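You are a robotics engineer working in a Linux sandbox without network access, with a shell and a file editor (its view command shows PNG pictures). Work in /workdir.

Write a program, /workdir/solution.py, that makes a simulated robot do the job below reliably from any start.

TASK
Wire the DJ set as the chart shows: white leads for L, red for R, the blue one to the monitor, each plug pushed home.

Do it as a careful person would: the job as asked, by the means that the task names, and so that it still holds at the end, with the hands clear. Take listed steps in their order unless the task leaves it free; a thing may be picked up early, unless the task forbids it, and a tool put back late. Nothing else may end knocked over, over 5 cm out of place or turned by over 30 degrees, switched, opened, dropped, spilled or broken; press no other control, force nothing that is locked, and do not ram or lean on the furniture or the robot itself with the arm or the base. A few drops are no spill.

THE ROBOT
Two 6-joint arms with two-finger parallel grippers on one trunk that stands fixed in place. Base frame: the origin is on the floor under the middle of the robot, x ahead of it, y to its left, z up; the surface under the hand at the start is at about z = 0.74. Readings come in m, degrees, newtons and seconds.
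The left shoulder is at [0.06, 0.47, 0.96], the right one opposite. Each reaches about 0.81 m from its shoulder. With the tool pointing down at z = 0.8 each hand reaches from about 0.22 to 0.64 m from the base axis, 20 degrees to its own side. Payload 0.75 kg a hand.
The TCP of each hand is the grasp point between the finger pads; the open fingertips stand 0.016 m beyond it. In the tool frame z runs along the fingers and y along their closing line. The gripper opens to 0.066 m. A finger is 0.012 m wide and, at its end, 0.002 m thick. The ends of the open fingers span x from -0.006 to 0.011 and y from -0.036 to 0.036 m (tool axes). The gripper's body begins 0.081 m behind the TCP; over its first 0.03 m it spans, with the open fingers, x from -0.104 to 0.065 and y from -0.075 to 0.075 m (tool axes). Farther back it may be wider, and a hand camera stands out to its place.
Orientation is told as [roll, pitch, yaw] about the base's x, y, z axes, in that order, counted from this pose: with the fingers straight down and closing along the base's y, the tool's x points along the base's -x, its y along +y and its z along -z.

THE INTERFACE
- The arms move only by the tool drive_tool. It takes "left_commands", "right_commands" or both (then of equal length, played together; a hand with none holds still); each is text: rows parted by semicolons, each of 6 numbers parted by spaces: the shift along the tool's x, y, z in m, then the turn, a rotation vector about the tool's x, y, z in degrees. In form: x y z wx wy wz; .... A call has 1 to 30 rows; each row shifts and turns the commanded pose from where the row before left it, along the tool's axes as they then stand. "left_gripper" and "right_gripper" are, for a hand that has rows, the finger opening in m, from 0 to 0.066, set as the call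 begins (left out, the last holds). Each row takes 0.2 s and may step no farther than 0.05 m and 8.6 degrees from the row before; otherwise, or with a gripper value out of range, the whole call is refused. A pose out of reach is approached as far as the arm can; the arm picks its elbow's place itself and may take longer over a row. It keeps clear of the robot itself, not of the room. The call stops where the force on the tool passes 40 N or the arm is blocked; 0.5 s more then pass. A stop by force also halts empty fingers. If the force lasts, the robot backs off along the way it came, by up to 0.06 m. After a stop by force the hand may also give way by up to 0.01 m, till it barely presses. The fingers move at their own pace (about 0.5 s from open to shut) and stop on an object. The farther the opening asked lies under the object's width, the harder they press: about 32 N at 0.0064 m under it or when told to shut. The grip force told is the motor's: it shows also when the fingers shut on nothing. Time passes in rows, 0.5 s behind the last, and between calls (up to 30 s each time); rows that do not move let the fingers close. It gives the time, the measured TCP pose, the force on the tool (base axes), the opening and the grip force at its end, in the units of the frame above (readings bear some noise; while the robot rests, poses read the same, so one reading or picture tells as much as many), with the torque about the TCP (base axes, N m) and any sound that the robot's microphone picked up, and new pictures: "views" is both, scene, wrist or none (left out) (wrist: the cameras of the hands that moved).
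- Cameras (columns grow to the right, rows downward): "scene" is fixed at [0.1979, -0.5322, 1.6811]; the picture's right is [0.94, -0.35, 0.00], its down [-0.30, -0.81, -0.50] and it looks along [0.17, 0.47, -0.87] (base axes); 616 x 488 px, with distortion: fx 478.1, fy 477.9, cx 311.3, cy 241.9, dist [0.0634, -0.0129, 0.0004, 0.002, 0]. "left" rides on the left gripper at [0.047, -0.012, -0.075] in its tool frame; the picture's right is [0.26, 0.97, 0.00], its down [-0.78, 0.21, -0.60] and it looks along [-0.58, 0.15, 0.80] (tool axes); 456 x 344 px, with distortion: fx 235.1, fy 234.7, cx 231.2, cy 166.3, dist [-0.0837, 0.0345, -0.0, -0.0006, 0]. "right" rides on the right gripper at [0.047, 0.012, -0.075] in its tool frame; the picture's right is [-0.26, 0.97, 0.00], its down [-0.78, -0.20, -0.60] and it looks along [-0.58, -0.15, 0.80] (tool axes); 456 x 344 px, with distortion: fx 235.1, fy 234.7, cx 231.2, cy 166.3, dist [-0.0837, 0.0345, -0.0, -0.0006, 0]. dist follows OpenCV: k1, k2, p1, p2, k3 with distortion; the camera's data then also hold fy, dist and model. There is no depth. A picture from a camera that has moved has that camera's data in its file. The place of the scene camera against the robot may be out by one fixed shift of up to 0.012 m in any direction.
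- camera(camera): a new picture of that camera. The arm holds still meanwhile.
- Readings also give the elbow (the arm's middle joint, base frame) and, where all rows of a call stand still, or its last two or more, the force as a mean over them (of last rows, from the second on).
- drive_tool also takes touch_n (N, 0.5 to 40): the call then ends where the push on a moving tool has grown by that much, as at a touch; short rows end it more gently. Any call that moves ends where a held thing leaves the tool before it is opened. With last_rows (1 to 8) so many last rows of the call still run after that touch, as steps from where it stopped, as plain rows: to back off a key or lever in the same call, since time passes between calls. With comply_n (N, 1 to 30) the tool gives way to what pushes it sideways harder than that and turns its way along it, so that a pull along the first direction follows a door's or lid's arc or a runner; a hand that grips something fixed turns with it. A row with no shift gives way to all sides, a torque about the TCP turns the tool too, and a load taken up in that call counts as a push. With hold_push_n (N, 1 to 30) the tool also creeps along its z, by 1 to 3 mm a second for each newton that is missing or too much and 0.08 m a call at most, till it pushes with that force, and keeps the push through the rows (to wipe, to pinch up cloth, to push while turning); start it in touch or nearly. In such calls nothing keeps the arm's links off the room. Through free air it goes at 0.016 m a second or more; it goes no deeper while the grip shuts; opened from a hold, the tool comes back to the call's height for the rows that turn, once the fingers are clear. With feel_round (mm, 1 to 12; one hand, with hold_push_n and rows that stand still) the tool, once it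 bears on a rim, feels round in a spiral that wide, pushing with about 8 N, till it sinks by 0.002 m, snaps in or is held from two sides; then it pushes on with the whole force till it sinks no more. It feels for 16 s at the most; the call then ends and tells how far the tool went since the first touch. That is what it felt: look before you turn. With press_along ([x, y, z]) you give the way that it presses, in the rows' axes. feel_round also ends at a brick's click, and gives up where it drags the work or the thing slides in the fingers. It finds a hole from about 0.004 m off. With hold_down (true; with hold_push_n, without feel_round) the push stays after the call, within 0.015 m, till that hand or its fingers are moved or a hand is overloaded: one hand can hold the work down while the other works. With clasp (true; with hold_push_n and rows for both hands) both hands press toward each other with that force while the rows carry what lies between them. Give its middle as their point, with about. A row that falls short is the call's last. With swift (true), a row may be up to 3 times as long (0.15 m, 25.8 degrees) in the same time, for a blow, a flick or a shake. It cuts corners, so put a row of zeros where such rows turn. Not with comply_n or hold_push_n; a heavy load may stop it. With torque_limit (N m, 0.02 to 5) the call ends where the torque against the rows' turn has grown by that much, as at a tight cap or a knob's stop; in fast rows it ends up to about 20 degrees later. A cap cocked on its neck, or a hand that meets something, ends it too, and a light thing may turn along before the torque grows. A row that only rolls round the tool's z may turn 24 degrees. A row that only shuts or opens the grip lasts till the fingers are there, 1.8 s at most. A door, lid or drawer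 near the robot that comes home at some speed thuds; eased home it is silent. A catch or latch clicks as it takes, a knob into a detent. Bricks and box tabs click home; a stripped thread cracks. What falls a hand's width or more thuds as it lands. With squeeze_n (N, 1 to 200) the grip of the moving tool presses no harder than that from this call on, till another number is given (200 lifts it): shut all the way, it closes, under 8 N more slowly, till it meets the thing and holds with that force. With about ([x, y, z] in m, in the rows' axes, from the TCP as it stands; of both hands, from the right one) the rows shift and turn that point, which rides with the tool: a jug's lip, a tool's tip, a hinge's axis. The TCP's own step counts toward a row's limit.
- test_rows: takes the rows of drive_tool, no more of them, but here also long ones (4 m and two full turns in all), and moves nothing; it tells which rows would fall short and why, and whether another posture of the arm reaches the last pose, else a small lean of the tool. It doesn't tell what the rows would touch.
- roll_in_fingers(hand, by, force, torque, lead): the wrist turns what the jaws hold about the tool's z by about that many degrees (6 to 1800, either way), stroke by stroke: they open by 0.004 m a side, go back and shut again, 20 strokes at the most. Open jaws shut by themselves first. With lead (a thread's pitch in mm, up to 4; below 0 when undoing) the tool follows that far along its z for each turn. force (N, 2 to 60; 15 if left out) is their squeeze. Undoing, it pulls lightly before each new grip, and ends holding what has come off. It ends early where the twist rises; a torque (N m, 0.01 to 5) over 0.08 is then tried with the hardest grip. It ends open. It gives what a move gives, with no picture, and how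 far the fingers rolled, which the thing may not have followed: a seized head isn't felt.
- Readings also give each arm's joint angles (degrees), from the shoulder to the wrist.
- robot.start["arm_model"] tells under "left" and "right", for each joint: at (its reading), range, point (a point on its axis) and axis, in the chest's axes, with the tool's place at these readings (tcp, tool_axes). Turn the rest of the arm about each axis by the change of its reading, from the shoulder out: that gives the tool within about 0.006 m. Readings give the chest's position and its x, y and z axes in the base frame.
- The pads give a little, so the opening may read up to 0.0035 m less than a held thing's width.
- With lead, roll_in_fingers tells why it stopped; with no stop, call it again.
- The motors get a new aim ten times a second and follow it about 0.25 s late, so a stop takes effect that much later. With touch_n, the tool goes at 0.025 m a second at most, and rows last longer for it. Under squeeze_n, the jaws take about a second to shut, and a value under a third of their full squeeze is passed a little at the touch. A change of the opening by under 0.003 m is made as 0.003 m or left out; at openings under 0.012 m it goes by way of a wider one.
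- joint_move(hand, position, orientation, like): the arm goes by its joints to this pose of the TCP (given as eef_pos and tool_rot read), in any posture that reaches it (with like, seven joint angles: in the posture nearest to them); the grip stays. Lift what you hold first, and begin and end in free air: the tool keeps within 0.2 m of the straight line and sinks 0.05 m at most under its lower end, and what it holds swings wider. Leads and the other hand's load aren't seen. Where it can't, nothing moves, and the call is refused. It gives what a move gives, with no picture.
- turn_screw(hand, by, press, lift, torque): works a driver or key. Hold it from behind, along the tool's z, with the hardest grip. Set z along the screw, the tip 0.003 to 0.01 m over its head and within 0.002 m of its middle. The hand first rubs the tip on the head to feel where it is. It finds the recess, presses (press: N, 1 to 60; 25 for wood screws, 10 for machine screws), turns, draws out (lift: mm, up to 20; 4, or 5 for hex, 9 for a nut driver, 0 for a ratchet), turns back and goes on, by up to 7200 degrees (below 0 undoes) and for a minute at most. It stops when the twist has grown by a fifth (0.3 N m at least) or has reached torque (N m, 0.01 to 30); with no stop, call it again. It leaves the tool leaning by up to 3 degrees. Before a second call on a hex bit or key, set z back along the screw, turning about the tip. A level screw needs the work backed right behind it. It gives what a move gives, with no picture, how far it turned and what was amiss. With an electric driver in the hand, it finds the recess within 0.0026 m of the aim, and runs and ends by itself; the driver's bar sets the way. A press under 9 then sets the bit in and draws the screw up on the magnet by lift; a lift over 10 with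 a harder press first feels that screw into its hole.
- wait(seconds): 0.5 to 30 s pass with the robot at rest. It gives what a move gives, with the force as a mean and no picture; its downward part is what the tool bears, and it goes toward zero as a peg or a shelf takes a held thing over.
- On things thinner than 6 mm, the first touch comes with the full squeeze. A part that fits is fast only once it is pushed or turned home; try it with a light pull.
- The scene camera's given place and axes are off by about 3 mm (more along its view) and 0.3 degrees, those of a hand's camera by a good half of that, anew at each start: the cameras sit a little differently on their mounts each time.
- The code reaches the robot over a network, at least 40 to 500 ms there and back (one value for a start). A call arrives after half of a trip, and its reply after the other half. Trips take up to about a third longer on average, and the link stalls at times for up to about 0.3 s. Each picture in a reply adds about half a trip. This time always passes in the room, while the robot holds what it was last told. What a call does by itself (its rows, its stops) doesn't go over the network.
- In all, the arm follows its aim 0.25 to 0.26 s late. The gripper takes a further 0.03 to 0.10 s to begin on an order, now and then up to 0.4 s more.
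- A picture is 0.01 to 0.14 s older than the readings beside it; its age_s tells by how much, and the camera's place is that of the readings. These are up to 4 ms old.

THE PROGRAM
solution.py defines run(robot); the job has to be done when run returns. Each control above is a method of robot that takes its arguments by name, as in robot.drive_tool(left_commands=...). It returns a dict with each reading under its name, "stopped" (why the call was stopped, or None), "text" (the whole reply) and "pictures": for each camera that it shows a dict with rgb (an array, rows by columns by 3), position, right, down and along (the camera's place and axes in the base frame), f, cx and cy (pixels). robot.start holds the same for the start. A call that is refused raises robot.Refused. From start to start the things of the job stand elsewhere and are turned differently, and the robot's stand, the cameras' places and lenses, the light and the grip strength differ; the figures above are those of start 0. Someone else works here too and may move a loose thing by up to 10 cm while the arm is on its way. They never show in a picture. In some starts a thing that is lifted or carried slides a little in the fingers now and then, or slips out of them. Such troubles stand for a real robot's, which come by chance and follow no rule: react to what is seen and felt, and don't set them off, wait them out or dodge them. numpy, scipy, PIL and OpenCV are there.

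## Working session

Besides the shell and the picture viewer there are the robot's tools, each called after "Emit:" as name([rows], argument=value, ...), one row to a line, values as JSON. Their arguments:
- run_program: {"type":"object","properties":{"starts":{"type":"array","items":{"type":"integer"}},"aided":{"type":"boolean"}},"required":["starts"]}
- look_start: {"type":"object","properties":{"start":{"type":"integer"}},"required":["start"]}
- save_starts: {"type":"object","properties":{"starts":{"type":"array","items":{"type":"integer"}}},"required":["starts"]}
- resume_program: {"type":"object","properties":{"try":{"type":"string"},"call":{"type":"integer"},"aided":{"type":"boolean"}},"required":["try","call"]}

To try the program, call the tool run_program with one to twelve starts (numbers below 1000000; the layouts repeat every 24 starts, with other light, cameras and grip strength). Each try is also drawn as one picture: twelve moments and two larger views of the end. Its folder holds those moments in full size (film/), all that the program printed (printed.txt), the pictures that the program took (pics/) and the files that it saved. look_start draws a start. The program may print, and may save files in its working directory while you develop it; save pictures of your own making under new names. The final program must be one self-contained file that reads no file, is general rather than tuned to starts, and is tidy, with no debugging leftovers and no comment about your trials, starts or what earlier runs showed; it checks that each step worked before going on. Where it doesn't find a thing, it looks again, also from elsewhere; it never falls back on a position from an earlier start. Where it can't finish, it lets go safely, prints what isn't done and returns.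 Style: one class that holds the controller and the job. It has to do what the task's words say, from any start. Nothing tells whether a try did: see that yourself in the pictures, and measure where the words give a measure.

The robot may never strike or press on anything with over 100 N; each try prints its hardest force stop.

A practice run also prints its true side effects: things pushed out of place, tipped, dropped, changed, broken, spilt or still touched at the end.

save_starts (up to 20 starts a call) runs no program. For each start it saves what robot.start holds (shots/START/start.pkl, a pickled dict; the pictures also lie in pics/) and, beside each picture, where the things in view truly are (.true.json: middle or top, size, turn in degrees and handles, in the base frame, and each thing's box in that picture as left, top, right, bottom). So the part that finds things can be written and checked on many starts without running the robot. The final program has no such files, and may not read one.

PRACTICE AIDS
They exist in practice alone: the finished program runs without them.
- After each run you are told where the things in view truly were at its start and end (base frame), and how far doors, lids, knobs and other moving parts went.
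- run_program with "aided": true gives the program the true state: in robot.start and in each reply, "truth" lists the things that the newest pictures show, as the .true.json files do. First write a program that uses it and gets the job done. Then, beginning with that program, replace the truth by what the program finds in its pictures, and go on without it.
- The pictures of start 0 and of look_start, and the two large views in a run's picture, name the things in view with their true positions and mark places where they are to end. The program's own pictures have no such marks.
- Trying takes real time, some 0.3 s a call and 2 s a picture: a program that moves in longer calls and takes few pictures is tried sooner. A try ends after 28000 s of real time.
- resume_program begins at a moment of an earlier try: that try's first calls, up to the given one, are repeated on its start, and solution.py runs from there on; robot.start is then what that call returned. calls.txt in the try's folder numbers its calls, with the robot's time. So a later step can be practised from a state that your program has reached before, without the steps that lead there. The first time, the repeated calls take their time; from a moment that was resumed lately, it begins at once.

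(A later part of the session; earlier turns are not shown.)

```bash
cd /workdir/src; cat 20_vision.py 30_calib.py
```

```text
    # ---- Pictures ----

    def view(self, side):
        """The newest picture of a hand camera, as layers: three colours, brightness, visibility."""
        arm, picture = self.arms[side], self.reply["pictures"][side]
        axes = Rotation.from_matrix(np.column_stack([picture[k] for k in ("right", "down", "along")]))
        rotation = axes.as_matrix() @ arm.mount[1].T
        q = self.inverse(side, picture["position"] - rotation @ arm.mount[0], rotation, self.joints(side))
        view = Record(side=side, q=q, dist=picture["dist"], focal=np.array([picture["f"], picture["fy"]]),
                      middle=np.array([picture["cx"], picture["cy"]]))
        self.place_camera(view)
        rgb = picture["rgb"].astype(np.float32)
        lit = rgb[::4, ::4].reshape(-1, 3)
        lit = lit[lit[:, 1] >= np.percentile(lit[:, 1], 60)] + 1
        red, green, blue = cv2.split(rgb / np.median(lit / lit[:, 1:2], axis=0))
        view.layers = np.dstack([np.minimum(np.minimum(red, green), blue), red - np.maximum(green, blue),
                                 blue - red, np.maximum(np.maximum(red, green), blue), np.ones_like(red)])
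        for sense in (1, -1):
            self.hide_finger(view, sense)
        return view

    def hide(self, view, corners):
        """Mark what lies behind the hull of these corners as not seen."""
        seen = np.ascontiguousarray(view.layers[..., SEEN])
        cv2.fillConvexPoly(seen, cv2.convexHull(self.project(view, corners).astype(np.int32)), 0)
        view.layers[..., SEEN] = seen

    def hide_finger(self, view, sense):
        place, rotation = view.tool
        self.hide(view, place + (FINGER + Y * self.reply[view.side + "_opening"] / 2) * [1, sense, 1] @ rotation.T)

    def hide_plug(self, view, centre, axis, bare=True):
        """Mark what lies behind a plug, and behind its pin if that is bare, as not seen."""
        spokes = np.array([turn(axis * k * np.pi / 4) @ unit(np.cross(axis, Z)) for k in range(8)])
        for *ends, radius in ((CONE_END, BODY_HALF, BODY_RADIUS), (BODY_HALF, PIN_TIP, PIN_RADIUS))[:1 + bare]:
            self.hide(view, np.vstack([centre + axis * end + spokes * (radius + 0.0008) for end in ends]))

    def place_camera(self, view):
        arm = self.arms[view.side]
        place, rotation = view.tool = self.forward(view.side, view.q + arm.offset)
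        view.place = place + rotation @ (arm.mount[0] + arm.mount_shift)
        view.axes = rotation @ turn(arm.mount_turn) @ arm.mount[1]

    @staticmethod
    def project(view, points):
        local = (points - view.place).astype(np.float32) @ view.axes.astype(np.float32)
        depth = np.maximum(local[..., 2], 1e-3)
        x, y = np.clip(local[..., 0] / depth, -4, 4), np.clip(local[..., 1] / depth, -4, 4)
        k1, k2, p1, p2 = view.dist[:4]
        square = np.minimum(x * x + y * y, 2.5)
        gain = 1 + square * (k1 + square * k2) + 2 * (p1 * y + p2 * x)
        return np.stack([(x * gain + p2 * square) * view.focal[0] + view.middle[0],
                         (y * gain + p1 * square) * view.focal[1] + view.middle[1]], -1).astype(np.float32)

    def sample(self, view, points):
        """The layers where these points appear; all zero outside the picture."""
        pixels = self.project(view, points).reshape(-1, 2)
        count = len(pixels)
        pixels = np.pad(pixels, ((0, 256 - count % 256), (0, 0))).reshape(-1, 256, 2)
        values = cv2.remap(view.layers, pixels, None, cv2.INTER_LINEAR).reshape(-1, 5)
        return values[:count].reshape(points.shape[:-1] + (5,))

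    def fit_edges(self, views, outline, start, prior, spans):
        """Fit a model's outline to the edges in pictures; its parameters and the share of edges met.

        outline(parameters, eye) gives points, their tangents, the directions in which their layer
        falls, their layers and whether the fall may also be a rise.  prior gives scaled residuals.
        """
        x, steps = np.array(start, float), np.linspace(-1, 1, 25)
        for span in spans:
            planes, weights, visible = [], [], []
            for view in views:
                points, tangents, falls, layers, either = outline(x, view.place)
                across = unit(np.cross(tangents, points - view.place))
                across *= np.sign(np.sum(across * falls, axis=1))[:, None]
                pixel = norm(points - view.place) / view.focal[0]
                reach = np.maximum(span, 2.5 * pixel)
                probes = points[:, None] + (across * reach[:, None])[:, None] * steps[:, None]
                gap = (across * 0.8 * pixel[:, None])[:, None]
                inner, outer = self.sample(view, probes - gap), self.sample(view, probes + gap)
                index = np.arange(len(points))
                fall = (inner - outer)[index, :, layers]
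                fall = np.where(either[:, None], np.abs(fall), fall)
                fall /= (inner + outer)[:, :, BRIGHT].mean(axis=1, keepdims=True) / 2 + 15
                clear = np.minimum(inner, outer)[..., SEEN] > 0.99
                fall *= clear
                best = np.clip(np.argmax(fall * (1 - 0.5 * steps**2), axis=1), 1, len(steps) - 2)
                around = np.abs(steps - steps[best, None]) * reach[:, None] < 1.3 * pixel[:, None]
                peak = np.maximum(fall - 0.6 * fall[index, best, None], 0) * around + 1e-9 * around
                found = points + across * (reach * (peak @ steps) / peak.sum(axis=1))[:, None]
                planes.append(unit(np.cross(tangents, found - view.place)))
                visible.append(clear[:, len(steps) // 2])
                weights.append(np.clip((fall[index, best] - 0.03) / 0.15, 0, 1) * visible[-1])
            weights, visible = np.concatenate(weights), np.concatenate(visible)

            def misses(p):
                return np.concatenate([np.sum(plane * unit(outline(p, view.place)[0] - view.place), axis=1)
                                       * view.focal[0] for view, plane in zip(views, planes)])

            miss, bias = misses(x), prior(x)
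            nudges = np.eye(len(x)) * 1e-5
            slope = np.array([misses(x + n) - miss for n in nudges]).T / 1e-5
            pull = np.array([prior(x + n) - bias for n in nudges]).T / 1e-5
            change = np.zeros(len(x))
            for scale in (4.0, 2.0, 1.0, 0.7, 0.7):
                trust = weights / (1 + ((miss + slope @ change) / scale)**2)**2
                change = -np.linalg.solve((slope.T * trust) @ slope + pull.T @ pull,
                                          (slope.T * trust) @ miss + pull.T @ bias)
            x += change
        met = (np.abs(miss + slope @ change) < 1.0) & (weights > 0.3)
        return x, met.sum() / max(visible.sum(), 0.5 * len(visible))

    # ---- Sockets in pictures ----

    def ring_contrast(self, view, centres, heading=0.0):
        """For each colour, how clearly a socket's ring stands round each of these centres."""
        angles = np.arange(12) * 30 * DEG
        spokes = np.outer(np.cos(angles), level(heading + np.pi / 2)) + np.outer(np.sin(angles), Z)
        inner, ring, outer = (self.sample(view, centres[:, None] + spokes * r) for r in (0.0062, 0.0105, 0.0152))
        contrast = (ring - np.maximum(inner, outer))[..., :3] / (ring[..., BRIGHT, None] + 15)
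        seen = ring[..., SEEN] > 0.99
        contrast = np.sort(np.where(seen[..., None], contrast, 0.1), axis=1)
        return contrast[:, :8].mean(axis=1) * (seen.sum(axis=1) >= 7)[:, None]

    def fit_ring(self, views, colour, centre, heading, spread=(0.05, 0.05, 0.05, 10 * DEG)):
        """The centre and heading of a socket's ring and the share of its edges that were met."""
        angles = np.tile(np.arange(32) * np.pi / 16, 2)
        radii, senses = np.repeat([RING_INNER, RING_OUTER], 32), np.repeat([-1, 1], 32)

        def outline(p, _):
            across = level(p[3] + np.pi / 2)
            spokes = np.outer(np.cos(angles), across) + np.outer(np.sin(angles), Z)
            return (p[:3] + spokes * radii[:, None], np.cross(level(p[3]), spokes), spokes * senses[:, None],
                    np.full(64, COLOURS.index(colour)), np.zeros(64, bool))

        start = np.r_[centre, heading]
        x, share = self.fit_edges(views, outline, start, lambda p: (p - start) / spread, (0.003, 0.002, 0.001))
        return Record(colour=colour, centre=x[:3], heading=x[3], share=share)

    def find_rings(self, view, grid, headings=(0.0,)):
        """All socket rings that a picture shows near the points of a grid."""
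        grid = grid.reshape(-1, 3)
        grid = grid[(norm(grid - view.place) < 0.42) & (unit(grid - view.place)[:, 0] > 0.4)]
        top, hole = self.sample(view, grid + Z * 0.0105), self.sample(view, grid + Z * 0.0062)
        grid = grid[(top - hole)[:, :3].max(axis=1) > 0.1 * (top[:, BRIGHT] + 15)]
        contrast, rings = np.stack([self.ring_contrast(view, grid, h) for h in headings], axis=1), []
        while len(grid) and contrast.max() > 0.1:
            best, heading, colour = np.unravel_index(contrast.argmax(), contrast.shape)
            ring = self.fit_ring([view], COLOURS[colour], grid[best], headings[heading])
            if ring.share > 0.6 and abs(ring.centre[2] - grid[best, 2]) < 0.03:
                rings.append(ring)
            contrast[norm(np.cross(grid - view.place, unit(grid[best] - view.place))) < 0.016] = 0
        return rings

    def foot_heading(self, name, views):
        """The heading of a socket's device, from the line where its dark face stands on the table."""
        socket, headings = SOCKETS[name], np.arange(-45, 46) * DEG
        device = DEVICES[socket.device]
        line = lattice(np.arange(-10, 11) * 0.001, np.linspace(-0.9, 0.9, 25) * device.half, [0.0])[:, :, 0]
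        line[..., 1] += device.along - socket.along
        foot = np.array([line @ turn(Z * h).T for h in headings]) + np.r_[self.socket(name)[0][:2], TABLE]
        score = np.zeros(len(headings))
        for view in views:
            sight = unit(foot - view.place)
            step = unit(Z - sight * sight[..., 2:]) * norm(foot - view.place)[..., None] * 1.2 / view.focal[0]
            table, face = self.sample(view, foot - step), self.sample(view, foot + step)
            fall = (table - face)[..., BRIGHT] / (table[..., BRIGHT] + 15) * (np.minimum(table, face)[..., SEEN] > 0.99)
            score += np.clip(fall, -0.1, 0.35).mean(axis=2).max(axis=1)**3
        return headings[score.argmax()]

    def search(self, name, views, reach, headings):
        """Look for a socket this far round its known place and note where it is; the views that show it."""
        socket, mouth, steps = SOCKETS[name], self.socket(name)[0], np.arange(-reach, reach, 0.002)
        grid = mouth + lattice(steps, steps, [0.0]).reshape(-1, 3)
        for other, twin in SOCKETS.items():
            if other != name and twin.colour == socket.colour:
                grid = grid[norm(grid - mouth) < 0.9 * norm(grid - self.socket(other)[0])]
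        found = [(view, self.seen_at(view, self.sighting(view, ring.centre), mouth[2]), ring.share)
                 for view in views for ring in self.find_rings(view, grid, headings)
                 if ring.colour == socket.colour and abs(ring.centre[2] - mouth[2]) < 0.014]
        if found:
            best = max(found, key=lambda f: f[2] - norm(f[1] - f[0].place) - 2 * norm(f[1] - mouth))[1]
            self.devices[socket.device].centre += best - mouth
        return [view for view, centre, _ in found if norm(centre - best) < 0.012]

    def locate(self, name, views):
        """Find in wide views where a socket's device stands and how it is turned; False if it isn't seen."""
        showing = self.search(name, views, 0.12, np.arange(-3, 4) * 13 * DEG)
        if showing:
            device, mouth = self.devices[SOCKETS[name].device], self.socket(name)[0]
            device.heading = self.foot_heading(name, [view for view in views if norm(view.place - mouth) < 0.42])
            device.centre += mouth - self.socket(name)[0]
        return bool(showing) and self.refine(name, showing, 0.001)

    def refine(self, name, views, rise=0.004):
        """Fit a socket's ring, which may be this much higher, and note where it is; False if it doesn't fit."""
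        mouth, inward = self.socket(name)
        ring = self.fit_ring(views, SOCKETS[name].colour, mouth, heading_of(inward), (0.01, 0.01, rise, 0.001))
        if ring.share > 0.5:
            self.devices[SOCKETS[name].device].centre += ring.centre - mouth
        return ring.share > 0.5

    # ---- Plugs in pictures ----

    @staticmethod
    def plug_outline(centre, axis, eye, colour, bare=True, shaded=False):
        """The outline of a plug for fit_edges, with its pin if that is bare; shaded, white may look dark."""
        side = unit(np.cross(axis, eye - centre))
        top = np.cross(side, axis)
        behind = np.sign((centre - eye) @ axis)
        tint, either, parts = COLOURS.index(colour), shaded and colour == "white", []
        body, cone, pin = (np.linspace(*span) / 1000 for span in ((-15, 15, 11), (-26, -22, 3), (26, 41, 5)))
        for sense in (side, -side):
            edges = ((body, BODY_RADIUS, sense, tint, either),
                     (cone, 0.0028 + 0.16 * (cone - CONE_END), -sense, BRIGHT, False),
                     (pin, PIN_RADIUS, sense, BRIGHT, True))
            parts += [(np.outer(along, axis) + np.outer(radius, sense), axis, *edge)
                      for along, radius, *edge in edges[:2 + bare]]
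        neck = 0.0043 if (centre - axis * BODY_HALF - eye) @ axis > 0 else BODY_RADIUS - 0.0003
        for along, radius, degrees, *edge in (
                (BODY_HALF - 0.0003, behind * (BODY_RADIUS - 0.0003), (-40, -20, 0, 20, 40), axis, tint, either),
                (-BODY_HALF, neck, (-30, -15, 0, 15, 30), -axis, BRIGHT, False),
                (CONE_END, 0.0026, (-25, 0, 25), axis, BRIGHT, False)):
            angles = np.array(degrees) * DEG
            spokes = np.outer(np.cos(angles), top) + np.outer(np.sin(angles), side)
            tangents = side + np.outer(np.tan(angles), -top) * (np.sign(radius) * 0.8)
            parts.append((along * axis + radius * spokes, tangents, *edge))
        ball = (PIN_TIP - PIN_RADIUS) * axis
        ahead = unit(np.cross(eye - centre - ball, side))
        angles = np.array([-40, -20, 0, 20, 40]) * DEG
        spokes = np.outer(np.cos(angles), ahead) + np.outer(np.sin(angles), side)
        parts += [(ball + PIN_RADIUS * spokes, np.cross(spokes, eye - centre - ball), spokes, BRIGHT, True)] * bare
        points, tangents, falls = (np.vstack([np.broadcast_to(part[k], part[0].shape) for part in parts])
                                   for k in range(3))
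        counts = [len(part[0]) for part in parts]
        return (centre + points, tangents, falls, *(np.repeat([part[k] for part in parts], counts) for k in (3, 4)))

    def plug_likeness(self, view, colour, centres, axes):
        """How much the picture looks like a plug of this colour at each of these poses."""
        side = unit(np.cross(axes, view.place - centres))
        top = np.cross(side, axes)
        spots = np.array([(t, s, 0) for t in (-13, -7, 0, 7, 14) for s in (-4.4, 4.4)]
                         + [(t, s, 0) for t in (-13, -4, 4, 13) for s in (-9.3, 9.3)]
                         + [(-22, 0, 3), (-25, 0, 3), (24, 0, 0), (31, 0, 0), (38, 0, 0)]
                         + [(-32, s, 2) for s in (-1.5, 0, 1.5)]) / 1000
        values = self.sample(view, centres[:, None] + spots @ np.stack([axes, side, top], axis=1))
        tint, bright, seen = values[..., COLOURS.index(colour)], values[..., BRIGHT], values[..., SEEN] > 0.99
        body = np.sort(tint[:, :10], axis=1)[:, 1:8].mean(axis=1)
        flank = np.sort(tint[:, 10:18], axis=1)[:, 2:7].mean(axis=1)
        glow = bright[:, :10].mean(axis=1) + 15
        pin = np.median(tint[:, 20:23], axis=1)
        stands_out = np.minimum(body - flank, body - pin) / glow
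        dark_cone = 1 - (bright[:, 18:20].mean(axis=1) + 15) / glow
        cord = (tint[:, 23:].max(axis=1) - np.maximum(pin, tint[:, 18:20].mean(axis=1))) / glow * seen[:, 24]
        likeness = np.minimum(stands_out, 0.35) + 0.3 * stands_out + 0.6 * dark_cone + 0.4 * np.clip(cord, -0.3, 0.5)
        return likeness * (stands_out > 0.08) * seen[:, :10].all(axis=1) * seen[:, 18:21].all(axis=1)

    def fit_plug(self, view, colour, centre, axis, up=Z, spread=(0.02, 0.02, 0.003, 20 * DEG, 4 * DEG), **looks):
        """The pose of a plug near the given one and the share of its edges that were met.

        The spread is that of its shifts along, across and up, of its turn and of its pitch.
        """
        across = unit(np.cross(up, axis))
        frame = np.array([axis, across, np.cross(axis, across)])

        def pose(p):
            return centre + p[:3] @ frame, unit(axis + p[3:] @ frame[1:])

        x, share = self.fit_edges([view], lambda p, eye: self.plug_outline(*pose(p), eye, colour, **looks),
                                  np.zeros(5), lambda p: p / spread, (0.004, 0.002, 0.001))
        return Record(colour=colour, centre=pose(x)[0], axis=pose(x)[1], share=share,
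                      likeness=self.plug_likeness(view, colour, *(v[None] for v in pose(x)))[0])

    def table_map(self, view, grid, strict=False):
        """How strongly each colour stands out on a grid of 1.5 mm; strictly, white has to outshine the lit table."""
        flat = self.sample(view, grid)
        known = (flat[..., SEEN] > 0.99) & (unit(view.place - grid)[..., 2] > 0.4)
        white = np.where(known, flat[..., 0], np.median(flat[..., 0][known]) if known.any() else 0)
        white = cv2.GaussianBlur(white.clip(0, 255).astype(np.uint8), (0, 0), 1.0)
        ground = cv2.morphologyEx(white, cv2.MORPH_OPEN, np.ones((17, 17)))
        flat[..., 0] -= np.maximum(ground, cv2.medianBlur(white, 35)) if strict else ground
        return flat[..., :3] / (flat[..., BRIGHT, None] + 15) * known[..., None]

    def clutter(self, view, grid):
        """How surely a cord or a plug lies on each cell of such a grid, from 0 to 1."""
        return np.clip((self.table_map(view, grid, True).max(axis=2) - 0.13) / 0.1, 0, 1)

    def find_plugs(self, view, colours=COLOURS):
        """All plugs that a picture shows lying on the table."""
        grid = lattice(np.arange(0.12, 0.62, 0.0015), view.place[1] + np.arange(-0.36, 0.36, 0.0015),
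                       [TABLE + BODY_RADIUS])[:, :, 0]
        tints = self.table_map(view, grid)
        for name, device in self.devices.items():
            local = (grid - device.centre) @ turn(Z * device.heading)
            tints[(local[..., 0] > -0.004) & (np.abs(local[..., 1]) < DEVICES[name].half + 0.01)] = 0
        headings, shifts = (g.ravel() for g in np.meshgrid(np.arange(0, 360, 10) * DEG, np.arange(-6, 7) * 0.0025))
        axes, plugs = np.column_stack([np.cos(headings), np.sin(headings), 0 * headings]), []
        for colour in colours:
            thick = cv2.erode(tints[..., COLOURS.index(colour)], cv2.getStructuringElement(cv2.MORPH_ELLIPSE, (7, 7)))
            thick = cv2.GaussianBlur(thick, (0, 0), 1.2)
            for _ in range(30):
                cell = np.unravel_index(thick.argmax(), thick.shape)
                if thick[cell] < (0.08 if colour == "white" else 0.18):
                    break
                thick[norm(grid - grid[cell]) < 0.009] = 0
                centres = grid[cell] + axes * shifts[:, None]
                likeness = self.plug_likeness(view, colour, centres, axes)
                best = likeness.argmax()
                if likeness[best] < 0.45:
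                    continue
                opposite = np.argmax(likeness * (axes @ axes[best] < -0.9))
                fits = [self.fit_plug(view, colour, centres[k], axes[k])
                        for k in {best, opposite} if likeness[k] > likeness[best] - 0.25]
                plug = max(fits, key=lambda fit: fit.share + fit.likeness)
                if plug.share > 0.45 and plug.likeness > 0.45 and not any(
                        norm(plug.centre - p.centre) < 0.01 for p in plugs):
                    plugs.append(plug)
                    offset = grid - plug.centre
                    thick[(np.abs(offset @ plug.axis) < 0.022) & (norm(np.cross(offset, plug.axis)) < 0.007)] = 0
        return plugs

    # ---- Calibration ----

    @staticmethod
    def sighting(view, centre):
        """A point in the camera's axes, which stays valid when the calibration changes."""
        return (centre - view.place) @ view.axes

    @staticmethod
    def seen_at(view, sighting, height):
        """Where a sighting's ray meets this height."""
        ray = view.axes @ sighting
        return view.place + ray * (height - view.place[2]) / ray[2]

    @staticmethod
    def find_row(rings, near=None):
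        """The places of all sockets in the row that suits most of these (colour, centre) rings."""
        along = np.outer([s.along for s in SOCKETS.values()], Y)
        centres = np.array([centre for _, centre in rings])
        alike = np.array([[colour == s.colour for s in SOCKETS.values()] for colour, _ in rings])
        rows = [centres[i] - along[k] + along for i, k in np.argwhere(alike)]
        if near is not None:
            rows = [row for row in rows if abs(row[0, 1] - near[0, 1]) < 0.045] + [near]
        return max(rows, key=lambda row: (
            np.exp(-(norm((centres[:, None] - row) * [0.5, 1, 0]) / 0.02)**2) * alike).max(axis=1).sum())

    def adjust(self, sightings, landmarks):
        """Fit the arms' joint offsets, the cameras' mounts and the landmarks to all sightings.

        The landmarks are the sockets in their row, then plugs on the table.  A sighting is (view,
        landmark's index, point in the camera's axes, relative doubt of its range).
        """
        views = list({id(s[0]): s[0] for s in sightings}.values())
        which_view = [[id(v) for v in views].index(id(s[0])) for s in sightings]
        which_mark, seen, range_doubt = (np.array([s[k] for s in sightings]) for k in (1, 2, 3))
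        devices = np.array([socket.device for socket in SOCKETS.values()])
        stray = np.array([0.04 if DEVICES[name].loose else 0.002 for name in devices])
        in_row = 0.1**2 + (devices[:, None] == devices) * stray**2 + np.diag((0.0002 + 0.1 * stray)**2)
        in_height = 0.002**2 + np.eye(len(devices)) * 0.0003**2
        in_row = np.kron(in_row, np.diag([1, 1, 0])) + np.kron(in_height, np.diag([0, 0, 1]))
        arm_doubt = np.tile(np.repeat([0.04, 0.0015, 0.003], (6, 3, 3)), 2)
        plug_doubt = np.tile([0.1, 0.1, 0.0007], len(landmarks) - len(devices))
        whiten = block_diag(np.diag(1 / arm_doubt), np.linalg.inv(np.linalg.cholesky(in_row)), np.diag(1 / plug_doubt))

        def misses(x):
            for arm, own in zip(self.arms.values(), x[:24].reshape(2, 12)):
                arm.offset, arm.mount_shift, arm.mount_turn = own[:6].copy(), own[6:9].copy(), own[9:].copy()
            for view in views:
                self.place_camera(view)
            places, axes = np.array([v.place for v in views]), np.array([v.axes for v in views])
            local = np.einsum("ni,nij->nj", x[24:].reshape(-1, 3)[which_mark] - places[which_view], axes[which_view])
            return np.column_stack([(unit(local) - unit(seen)) / 0.002,
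                                    (norm(local) / norm(seen) - 1) / range_doubt])

        expected = np.r_[np.zeros(24), np.ravel(landmarks)]
        x = expected.copy()
        x[:24] = np.concatenate([np.r_[a.offset, a.mount_shift, a.mount_turn] for a in self.arms.values()])
        for tolerance in (40, 15, 6, 3, 2, 1.5, 1.5):
            miss, bias = misses(x), whiten @ (x - expected)
            slope = np.zeros(miss.shape + x.shape)
            for k in range(24):
                slope[:, :, k] = (misses(x + 1e-6 * (np.arange(len(x)) == k)) - miss) / 1e-6
            for k in range(3):
                moved = x + 1e-6 * np.r_[np.zeros(24), np.tile(np.eye(3)[k], len(landmarks))]
                slope[np.arange(len(miss)), :, 24 + 3 * which_mark + k] = (misses(moved) - miss) / 1e-6
            slope, miss_size = np.vstack([slope.reshape(-1, len(x)), whiten]), np.repeat(norm(miss), 4)
            trust = 1 / (1 + np.r_[miss_size / tolerance, bias / 3]**2)
            x -= np.linalg.solve((slope.T * trust) @ slope, (slope.T * trust) @ np.r_[miss.ravel(), bias])
        return x[24:].reshape(-1, 3), np.median(norm(misses(x)[:, :3]))

    def match_rings(self, rings, gate):
        """Name the (view, colour, sighting) rings; their sightings for adjust, and the row."""
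        placed = [(colour, self.seen_at(view, sighting, SOCKET_HEIGHT)) for view, colour, sighting in rings]
        row, sightings = self.find_row(placed), []
        for side in SIDES:
            own = [k for k, ring in enumerate(rings) if ring[0].side == side]
            own_row = self.find_row([placed[k] for k in own], row)
            for k in own:
                gaps = [norm((place - placed[k][1]) * [0.5, 1, 0]) + (socket.colour != placed[k][0])
                        for place, socket in zip(own_row, SOCKETS.values())]
                index = int(np.argmin(gaps))
                if gaps[index] < gate + 0.06 * DEVICES[list(SOCKETS.values())[index].device].loose:
                    sightings.append((rings[k][0], index, rings[k][2], 0.03))
        return sightings, list(row)

    def calibrate(self, views):
        """Calibrate both arms on the rings and plugs in these views and note where the row stands."""
        for heights, gate in (((-0.04, -0.02, 0, 0.02, 0.04), 0.04), ((-0.008, 0.008), 0.02)):
            grid = lattice(np.arange(0.38, 0.7, 0.003), np.arange(-0.3, 0.3, 0.002), np.add(heights, SOCKET_HEIGHT))
            rings = [(view, ring.colour, self.sighting(view, ring.centre))
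                     for view in views for ring in self.find_rings(view, grid + Y * view.place[1])]
            if min(sum(ring[0].side == side for ring in rings) for side in SIDES) < 8:
                return False
            self.adjust(*self.match_rings(rings, gate))
        plugs = [(view, plug.colour, self.sighting(view, plug.centre))
                 for view in views for plug in self.find_plugs(view) if plug.share > 0.75]
        for gate in (0.012, 0.005):
            sightings, landmarks = self.match_rings(rings, 0.012)
            colours = [None] * len(landmarks)
            for view, colour, sighting in plugs:
                centre = self.seen_at(view, sighting, TABLE + BODY_RADIUS)
                gaps = [norm(place - centre) + (colour != c) for place, c in zip(landmarks, colours)] + [gate]
                sightings.append((view, int(np.argmin(gaps)), sighting, 1.0))
                if min(gaps) == gate:
                    landmarks.append(centre)
                    colours.append(colour)
            places, residue = self.adjust(sightings, landmarks)
        for name in DEVICES:
            own = [place for place, socket in zip(places, SOCKETS.values()) if socket.device == name]
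            self.devices[name] = Record(centre=np.mean(own, axis=0), heading=0.0, lost=True)
        return residue < 2
```

```bash
cd /workdir/src; cat 40_track.py
```

```text
    # ---- Keeping track of the plugs ----

    def tour(self, stations, sides=SIDES):
        """Views from these stations; the right hand starts from the last, so the hands stay apart."""
        views = []
        for pair in zip(stations, stations[::-1]):
            goals = {side: self.station(side, *station) for side, station in zip(SIDES, pair) if side in sides}
            self.move({side: self.way(side, *goal) if self.devices else [goal] for side, goal in goals.items()},
                      opening=0.066, look=True)
            views += [self.view(side) for side in goals]
        return views

    def look_at(self, point, short):
        """A view of a point by the nearer hand."""
        side = min(SIDES, key=lambda s: norm(point - self.arms[s].shoulder))
        self.travel(side, *self.viewpoint(side, point, short), opening=0.066, look=True)
        return self.view(side)

    def loose(self):
        """The plugs that are in no socket."""
        return [plug for name, plug in self.plugs.items() if self.state[name] == "empty"]

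    def in_view(self, view, plug):
        """Whether a view shows the whole of a plug's last known place from well above."""
        return plug.centre is not None and unit(view.place - plug.centre)[2] > 0.6 and (
            self.sample(view, plug.centre + np.outer([-0.03, 0, 0.03], plug.axis))[:, SEEN].min() > 0.99)

    def faces(self, view, mouth):
        """Whether a view shows the whole of a socket's place from in front."""
        return norm(mouth - view.place) < 0.4 and unit(mouth - view.place)[0] > 0.55 and (
            self.sample(view, mouth + np.array([Y, -Y, Z, -Z]) * 0.02)[:, SEEN].min() > 0.99)

    def plugs_on_table(self, views, known):
        """The plugs of the known ones' colours that these views show on the table, each from its best view."""
        taken = [self.socket(name)[0] - self.socket(name)[1] * BODY_HALF
                 for name in SOCKETS if self.state[name] != "empty"]
        found = []
        for view in views:
            fits = self.find_plugs(view, {plug.colour for plug in known})
            for plug in known:
                if self.in_view(view, plug) and all(norm(fit.centre - plug.centre) > 0.012 for fit in fits):
                    fit = self.fit_plug(view, plug.colour, plug.centre, plug.axis)
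                    if fit.share > 0.6 and norm(fit.centre - plug.centre) < 0.005:
                        fit.likeness = max(fit.likeness, 0.7)
                        fits.append(fit)
            for fit in fits:
                sight = unit(fit.centre - view.place)
                fit.worth = fit.share + min(fit.likeness, 1.0) - 0.4 * norm(fit.centre - view.place)
                if fit.worth > 1.15 and all(norm(np.cross(centre - view.place, sight)) > 0.012 for centre in taken):
                    found.append(fit)
        plugs = []
        for plug in sorted(found, key=lambda p: -p.worth):
            if not any(p.colour == plug.colour and norm(p.centre - plug.centre) < 0.012 for p in plugs):
                plugs.append(plug)
        return plugs

    def note(self, views, colours=COLOURS, were=None):
        """Match the plugs in these views to the known ones, so that each keeps its socket.

        Plugs that are dragged along keep their heading.  were holds the known plugs as they lay before.
        """
        known = [plug for plug in self.loose() if plug.colour in colours]
        found = self.plugs_on_table(views, known)
        cost = np.full((len(known), len(found) + len(known)), 9.0)
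        for row, plug in enumerate(known):
            if were:
                vars(plug).update(were[plug.socket])
            in_view = any(self.in_view(view, plug) for view in views)
            cost[row, len(found) + row] = 0.1 if in_view or plug.centre is None else 0.02
            plug.seen &= not in_view
            for column, other in enumerate(found):
                if other.colour == plug.colour and self.within_lead(plug, other.centre, 0.04):
                    change, sure = 0.055, np.clip((other.worth - 1.4) / 0.25, 0, 1)
                    if plug.centre is not None:
                        gap = norm(plug.centre - other.centre)
                        change = min(gap, 0.03 + 0.25 * gap) + 0.06 * (1 - plug.axis @ other.axis)
                    cost[row, column] = change * (4 - 3 * sure) - 0.2 * sure
        for row, column in zip(*linear_sum_assignment(cost)):
            if column < len(found):
                known[row].centre, known[row].axis, known[row].seen = found[column].centre, found[column].axis, True

    def within_lead(self, plug, place, slack):
        """Whether a plug can lie at this place, given where its other end is plugged in."""
        if self.state[MATE[plug.socket]] == "empty":
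            return True
        mouth, inward = self.socket(MATE[plug.socket])
        return norm(place - mouth + inward * BODY_HALF) < LEAD_LENGTH + slack

    def survey(self, thorough):
        """Look the table over, and again from elsewhere while a plug is newly missing or, if thorough, any."""
        def missing():
            return [plug for plug in self.loose() if not plug.seen and (thorough or not plug.sought)]

        self.overview, were = [], {plug.socket: dict(vars(plug)) for plug in self.loose()}
        for stations, short in zip(SURVEYS, (0.12, 0.03, 0.22)):
            self.overview += self.tour(stations)
            self.note(self.overview, COLOURS, were)
            for plug in missing()[:3]:
                if plug.centre is not None and not plug.seen:
                    self.overview.append(self.look_at(plug.centre, short))
                    self.note(self.overview, [plug.colour], were)
            if not missing():
                break
        for plug in self.loose():
            plug.sought = not plug.seen

    def pair_up(self, colour):
        """Share out the plugs of a colour among its sockets by how its untouched leads lie."""
        names = [name for name, socket in SOCKETS.items() if socket.colour == colour]
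        middle = self.devices["mixer"].centre[1]

        def cost(plugs):
            total, centres = 0.0, {name: plug.centre for name, plug in zip(names, plugs)}
            for outer, inner in (pair for pair in CHART if pair[0] in names):
                outward, farther = np.sign(SOCKETS[outer].along), FARTHER.get(SOCKETS[outer].device, 0)
                ends = [(centres[name], sense) for name, sense in ((outer, outward), (inner, -outward))
                        if centres[name] is not None]
                total -= sum(20 * sense * (centre[1] - middle) + farther * centre[0] for centre, sense in ends)
                if len(ends) == 2:
                    span = ends[0][0] - ends[1][0]
                    total += 2 * np.log1p(((norm(span) - LEAD_SPAN) / 0.008)**2) + (span[0] / 0.08)**2
            return total

        for name, plug in zip(names, min(itertools.permutations(self.plugs[name] for name in names), key=cost)):
            self.plugs[name], plug.socket = plug, name

    def find_devices(self, views):
        """Locate by an empty socket the devices that are lost or that these views don't show in their places."""
        for title, device in self.devices.items():
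            names = [name for name in SOCKETS if SOCKETS[name].device == title and self.state[name] == "empty"]
            due = [(name, view) for name in names for view in views if self.faces(view, self.socket(name)[0])]
            if due and title != "mixer" and not device.lost:
                device.lost = not any(self.search(name, [view], 0.012, [device.heading]) for name, view in due)
            for short in (None, 0.22, 0.3, 0.16):
                if names and device.lost:
                    views = views + [self.look_at(device.centre, short)] if short else views
                    device.lost = not any(self.locate(name, views) for name in names)

    def table_grid(self):
        """Places on the table before the row, 1.5 mm apart, at the height of a cord."""
        return lattice(np.arange(0.16, 0.62, 0.0015), np.arange(-0.64, 0.64, 0.0015) + self.devices["mixer"].centre[1],
                       [TABLE + CORD_RADIUS])[:, :, 0]

    def free_places(self, plug):
        """Places where a plug may lie, each with a cost for the cords and plugs that are there already."""
        grid, mixer = self.table_grid(), self.devices["mixer"].centre
        clutter = grid[np.max([self.clutter(view, grid) for view in self.overview], axis=0) > 0.5]
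        places = lattice(np.arange(mixer[0] - 0.085, 0.25, -0.02), np.arange(-0.55, 0.56, 0.025) + mixer[1],
                         [TABLE + BODY_RADIUS]).reshape(-1, 3)
        return [(place, min((norm(clutter - place) < 0.032).sum() / 500, 0.6))
                for place in places if self.within_lead(plug, place, -0.06)]

    def trace(self, plug, count):
        """Points 0.01 m apart along the cord behind a plug, and how surely each of them shows the cord."""
        grid = self.table_grid()
        tint = np.max([self.table_map(view, grid, True)[..., COLOURS.index(plug.colour)] for view in self.overview], 0)
        tint = np.pad(np.clip(cv2.GaussianBlur(tint, (0, 0), 0.7) / 0.2, 0, 1), 1)

        def shows(points):
            cells = np.clip(np.round((points - grid[0, 0])[..., :2] / 0.0015) + 1, 0, np.array(tint.shape) - 1)
            return tint[cells[..., 0].astype(int), cells[..., 1].astype(int)]

        start = np.r_[(plug.centre + plug.axis * CONE_END)[:2], TABLE + CORD_RADIUS]
        paths, headings, scores = start[None, None], np.array([heading_of(-plug.axis)]), np.zeros(1)
        bends = np.arange(-4, 5) * 7 * DEG
        for _ in range(count):
            headings, paths = (headings[:, None] + bends).ravel(), np.repeat(paths, len(bends), axis=0)
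            steps = np.column_stack([np.cos(headings), np.sin(headings), 0 * headings]) * 0.01
            scores = (scores[:, None] - 2 * bends**2).ravel() + sum(
                shows(paths[:, -1] + steps * share) for share in (1 / 3, 2 / 3, 1)) / 3
            best = np.argsort(-scores)[:400]
            paths = np.concatenate([paths, (paths[:, -1] + steps)[:, None]], axis=1)[best]
            headings, scores = headings[best], scores[best]
        return paths[0], shows(paths[0])
```

```bash
cd /workdir/src; cat 50_pick.py
```

```text
    # ---- Picking up and laying down ----

    def in_hand(self, side):
        """The middle and the axis of the held plug in the base frame."""
        held, (place, rotation) = self.arms[side].held, self.pose(side)
        return place + rotation @ held.centre, rotation @ held.axis

    @staticmethod
    def grasp(plug, tilt, roll, along=GRIP_AT, radius=BODY_RADIUS):
        """The pose in which the shut pads lie on a plug or a piece of cord and the fingertips on the table."""
        rotation = attitude(heading_of(plug.axis), tilt, roll)
        rise = turn(level(heading_of(plug.axis)) * roll) @ Z
        tips = np.vstack([(FINGER[:4] + Y * radius) * [1, sense, 1] for sense in (1, -1)])
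        place = plug.centre + plug.axis * along - rotation @ PAD
        place = place + rise * (TABLE - place[2] - (tips @ rotation[2]).min()) / rise[2]
        return Record(place=place, rotation=rotation, rise=rise, tilt=tilt, roll=roll,
                      hover=place + rise * 0.065 - plug.axis * 0.02)

    def plan_grasp(self, side, plug, tilts, most_roll):
        """The easiest grasp; a roll makes it shallow."""
        options = [self.grasp(plug, tilt, roll * DEG)
                   for tilt in tilts for roll in range(-most_roll, most_roll + 1, 5)]
        for option in options:
            option.cost = abs(option.roll) / (70 * DEG)
            option.poses = [(place, option.rotation)
                            for place in (option.place, option.place + option.rise * 0.03, option.hover)]
        return self.easiest(side, options, 0.026)

    def free_spot(self, view, plug):
        """Where along a plug, and how wide, the fingers find least in their way; whether a cord lies ahead."""
        steps = np.arange(-34, 35) * 0.0015
        local = lattice(steps, steps, [0.0])[:, :, 0]
        clutter = self.clutter(view, plug.centre - Z * 0.002 + local @ turn(Z * heading_of(plug.axis)).T)
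        along, aside = local[..., 0], np.abs(local[..., 1])

        liked = ((GRIP_AT, 0.026), (0.001, 0.02), (-0.011, 0.02), (0.009, 0.026))[plug.misgrips % 4]

        def trouble(option):
            swept = (np.abs(along - option[0]) < 0.009) & (aside > 0.0095) & (aside < option[1] / 2 + 0.005)
            return clutter[swept].mean() + (8 + 12 * plug.misgrips) * np.abs(np.subtract(option, liked)).sum()

        spot, opening = min(itertools.product(np.arange(-0.011, 0.01, 0.002), (0.02, 0.026)), key=trouble)
        ahead = (along > spot) & (along < PIN_TIP + 0.003) & (aside > 0.0095) & (aside < 0.014)
        return spot, opening, clutter[ahead].mean() > 0.06

    def pick(self, side, plug, tilt, most_roll):
        """Take a plug off the table and measure it in the fingers."""
        grasp, expected = self.plan_grasp(side, plug, [tilt], most_roll), Record(**vars(plug))
        plug.balks += 1
        self.travel(side, grasp.hover, grasp.rotation, opening=0.04, look=True)
        view, plug.seen = self.view(side), False
        self.note([view], [plug.colour])
        grasp = self.plan_grasp(side, plug, [tilt], most_roll)
        if (not plug.seen or norm(plug.centre - expected.centre) > 0.03 or plug.axis @ expected.axis < 0.8
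                or grasp.ease < -1.8):
            raise RuntimeError("a %s plug is not where it was" % plug.colour)
        spot, opening, covered = self.free_spot(view, plug)
        grasp = self.grasp(plug, tilt, grasp.roll, spot)
        self.move({side: [(grasp.place + grasp.rise * 0.024, grasp.rotation)]}, 0.015, opening=opening, look=True)
        near = self.fit_plug(self.view(side), plug.colour, plug.centre, plug.axis)
        if near.share > 0.6:
            plug.centre, plug.axis = near.centre, near.axis
        grasp = self.grasp(plug, tilt, grasp.roll, spot)
        poses, sink = [(grasp.place + grasp.rise * 0.016, grasp.rotation)], 0.002
        for _ in range(3):
            self.feel(side, poses + [(grasp.place - Z * sink, grasp.rotation)], 0.005)
            short = self.pose(side)[0][2] - grasp.place[2]
            if short < 0.0012 + 0.008 * abs(grasp.roll):
                break
            poses, sink = [], sink + 0.002
        self.grip(side, 0.0)
        if not self.lift(side, plug, grasp.rise, covered):
            plug.misgrips, plug.seen = plug.misgrips + 1, False
            self.release(side)
            raise RuntimeError("the fingers did not get a %s plug alone" % plug.colour)
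        plug.balks = 0

    def lift(self, side, plug, rise, covered):
        """Lift the gripped plug, from under a cord if it is covered; False if the fingers hold something else."""
        def fits():
            return abs(self.reply[side + "_opening"] - 0.0126) < 0.0022

        (place, rotation), back = self.pose(side), level(heading_of(plug.axis)) * -0.05 * covered
        if self.reply[side + "_opening"] > 0.0148:
            self.feel(side, [(place + rise * 0.012 - plug.axis * 0.02, rotation)], 0.004)
        if not fits():
            return False
        self.arms[side].held = Record(plug=plug, centre=(plug.centre - place) @ rotation * [1, 0, 1],
                                      axis=unit(plug.axis @ rotation * [1, 0, 1]), doubt=0.001)
        poses = [(place + back + rise * 0.004, rotation)] if covered else []
        self.move({side: poses + [(place + back + rise * 0.055, rotation)]}, 0.015, look=True)
        if self.measure_held(self.view(side)) and fits():
            return True
        self.feel(side, [(place + back + rise * 0.006, rotation)], 0.01)
        return False

    def measure_held(self, view):
        """Measure the held plug and hide it in the view; it counts as slid or pitched only if that fits clearly better."""
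        held, (place, rotation), soft = self.arms[view.side].held, view.tool, Record(**vars(view))
        soft.layers = cv2.GaussianBlur(view.layers, (0, 0), 0.5)
        soft.layers[..., SEEN] = 1
        self.hide_finger(soft, -OUTWARD[view.side])

        def fit(slide, pitch, doubt):
            axis = rotation @ turn(Y * pitch * DEG) @ held.axis
            return self.fit_plug(soft, held.plug.colour, place + rotation @ held.centre + axis * slide, axis,
                                 -rotation[:, 2], doubt * np.array([1, 0.3, 0.6, 5, 20]), shaded=True)

        best = fit(0, 0, held.doubt)
        needed = best.share + (0.15 if held.doubt < 0.001 else 0.08)
        for slide, pitch in itertools.product((0, -0.005, 0.005, -0.011, 0.011), (0, -10, 10)):
            other = fit(slide, pitch, 0.002) if needed < 0.9 else best
            if other.share > needed:
                best, needed = other, other.share + 0.03
        if best.share > 0.5:
            held.centre, held.axis, held.doubt = (best.centre - place) @ rotation, best.axis @ rotation, 0.0002
        self.hide_plug(view, place + rotation @ held.centre, rotation @ held.axis)
        return best.share > 0.5

    @staticmethod
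    def holding(held, centre, heading, roll):
        """The tool's pose that puts the held plug level at this place and heading."""
        swing = np.cross(held.axis, -X)
        rotation = attitude(heading, 0.0, roll) @ turn(swing * np.arccos(-held.axis[0]) / max(norm(swing), 1e-9))
        return centre - rotation @ held.centre, rotation

    def lay_down(self, side, aim=None):
        """Lay the held plug on a free spot near the aim, or near the hand, from which it can go to its socket."""
        held = self.arms[side].held
        plug, (centre, axis), best = held.plug, aim or self.in_hand(side), None
        spots = [Record(centre=place, axis=way, cost=norm(place - centre) + 0.1 * norm(way - axis) + crowding)
                 for place, crowding in self.free_places(plug) for way in map(level, np.arange(-90, 91, 30) * DEG)]
        for spot in sorted(spots, key=lambda s: s.cost):
            if best and 0.6 - 2 * spot.cost <= best.worth:
                break
            option = self.easiest(side, [
                Record(cost=abs(roll) / 60, poses=[self.holding(held, spot.centre, heading_of(spot.axis), roll * DEG)])
                for roll in (0, -10, 10)], 0.026)
            if option.ease > 0:
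                option.ease = min(self.plan(spot, plug.socket).ease, 0.6)
            option.spot, option.worth = spot, max(option.ease, -0.5 - 3 * (option.room < 0.33)) - 2 * spot.cost
            if not best or option.worth > best.worth:
                best = option
        place, rotation = best.poses[0]
        self.travel(side, place + Z * 0.02, rotation)
        self.feel(side, [(place + Z * 0.001, rotation)], 0.005)
        plug.centre, plug.axis, plug.seen, plug.laid = best.spot.centre, best.spot.axis, False, True
        self.release(side)
        self.follow(plug)

    def follow(self, plug):
        """Expect a lead's other plug to have been drawn after this one."""
        mate = self.plugs[MATE[plug.socket]]
        if mate.centre is not None and norm(mate.centre - plug.centre) > LEAD_LENGTH:
            mate.axis = unit(mate.centre - plug.centre)
            mate.centre, mate.seen = plug.centre + mate.axis * LEAD_SPAN, False

    def release(self, side):
        """Open the fingers and draw them up, off the plug and clear of the cords."""
        self.arms[side].held = None
        self.grip(side, 0.026)
        place, rotation = self.pose(side)
        rise, back = unit(Z - rotation[:, 1] * rotation[2, 1]), rotation[:, 0] * [1, 1, 0]
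        self.move({side: [(place + rise * up + back * aft, rotation)
                          for up, aft in ((0.02, 0.0), (0.05, 0.012), (0.1, 0.025))]}, 0.015)

    def plan_cord_grasp(self, plug):
        """The easiest grasp of a free piece of the cord behind a plug, or None if no cord is seen there."""
        (points, shown), options = self.trace(plug, 20), []
        liked = (0.05, 0.1, 0.15)[plug.tugs % 3]
        for k in range(2, len(points) - 1):
            if shown[:k + 2].mean() > 0.6 and shown[k - 1:k + 2].min() > 0.5:
                axis, patch = unit(points[k - 1] - points[k + 1]), lattice(*[np.arange(-24, 25)] * 2, [0]) * 0.0015
                along, aside = np.abs(patch[:, :, 0] @ axis), norm(np.cross(patch[:, :, 0], axis))
                clutter = np.max([self.clutter(view, points[k] + patch[:, :, 0]) for view in self.overview], axis=0)
                crowding = clutter[(along < 0.012) & (aside > 0.006) & (aside < 0.02)].mean()
                for sense, tilt, roll in itertools.product((1, -1), (0, 20), (0, -15, 15)):
                    piece = Record(centre=points[k], axis=axis * sense)
                    option = self.grasp(piece, tilt * DEG, roll * DEG, 0.0, CORD_RADIUS)
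                    option.point = points[k]
                    option.cost = 1.5 * crowding + 2 * abs(k * 0.01 - CONE_END - liked) + abs(roll) / 70
                    option.poses = [(option.place + option.rise * up, option.rotation) for up in (0, 0.03, 0.07)]
                    options.append(option)
        return options and max((self.easiest(side, [Record(**vars(option)) for option in options], 0.022)
                                for side in SIDES), key=lambda option: option.ease)

    def tug(self, plug):
        """Drag a plug that can't be taken to a free place by its cord."""
        grasp, drags, face = self.plan_cord_grasp(plug), [], self.devices["mixer"].centre[0]
        plug.tugs, plug.balks = plug.tugs + 1, 1
        if not grasp:
            plug.tries += 4
            raise RuntimeError("neither a %s plug nor its cord is seen" % plug.colour)
        side, span = grasp.side, norm(grasp.point - plug.centre)
        for place, crowding in self.free_places(plug):
            end = place + unit(place - plug.centre) * span
            if 0.05 < norm(place - plug.centre) < 0.2 and self.within_lead(plug, end, -0.06 - span):
                shift = (end - grasp.point) * [1, 1, 0]
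                drags.append(Record(centre=place, cost=crowding + 2 * norm(shift) + 4 * max(end[0] + 0.19 - face, 0),
                                    poses=[(grasp.place + shift + Z * 0.01, grasp.rotation)]))
        drag = self.easiest(side, drags, 0.022)
        if not drag or min(grasp.ease, drag.ease) < -1.9:
            raise RuntimeError("the cord of a %s plug is out of reach" % plug.colour)
        self.travel(side, *grasp.poses[2], opening=0.022)
        self.feel(side, [grasp.poses[1], (grasp.place - Z * 0.003, grasp.rotation)], 0.006)
        self.grip(side, 0.0)
        if self.reply[side + "_opening"] > 0.0006:
            self.move({side: [(grasp.place + grasp.rise * 0.02, grasp.rotation), drag.poses[0]]}, 0.015)
            plug.centre, plug.axis = drag.centre, unit(plug.centre - drag.centre)
        plug.seen = plug.sought = False
        self.release(side)
```

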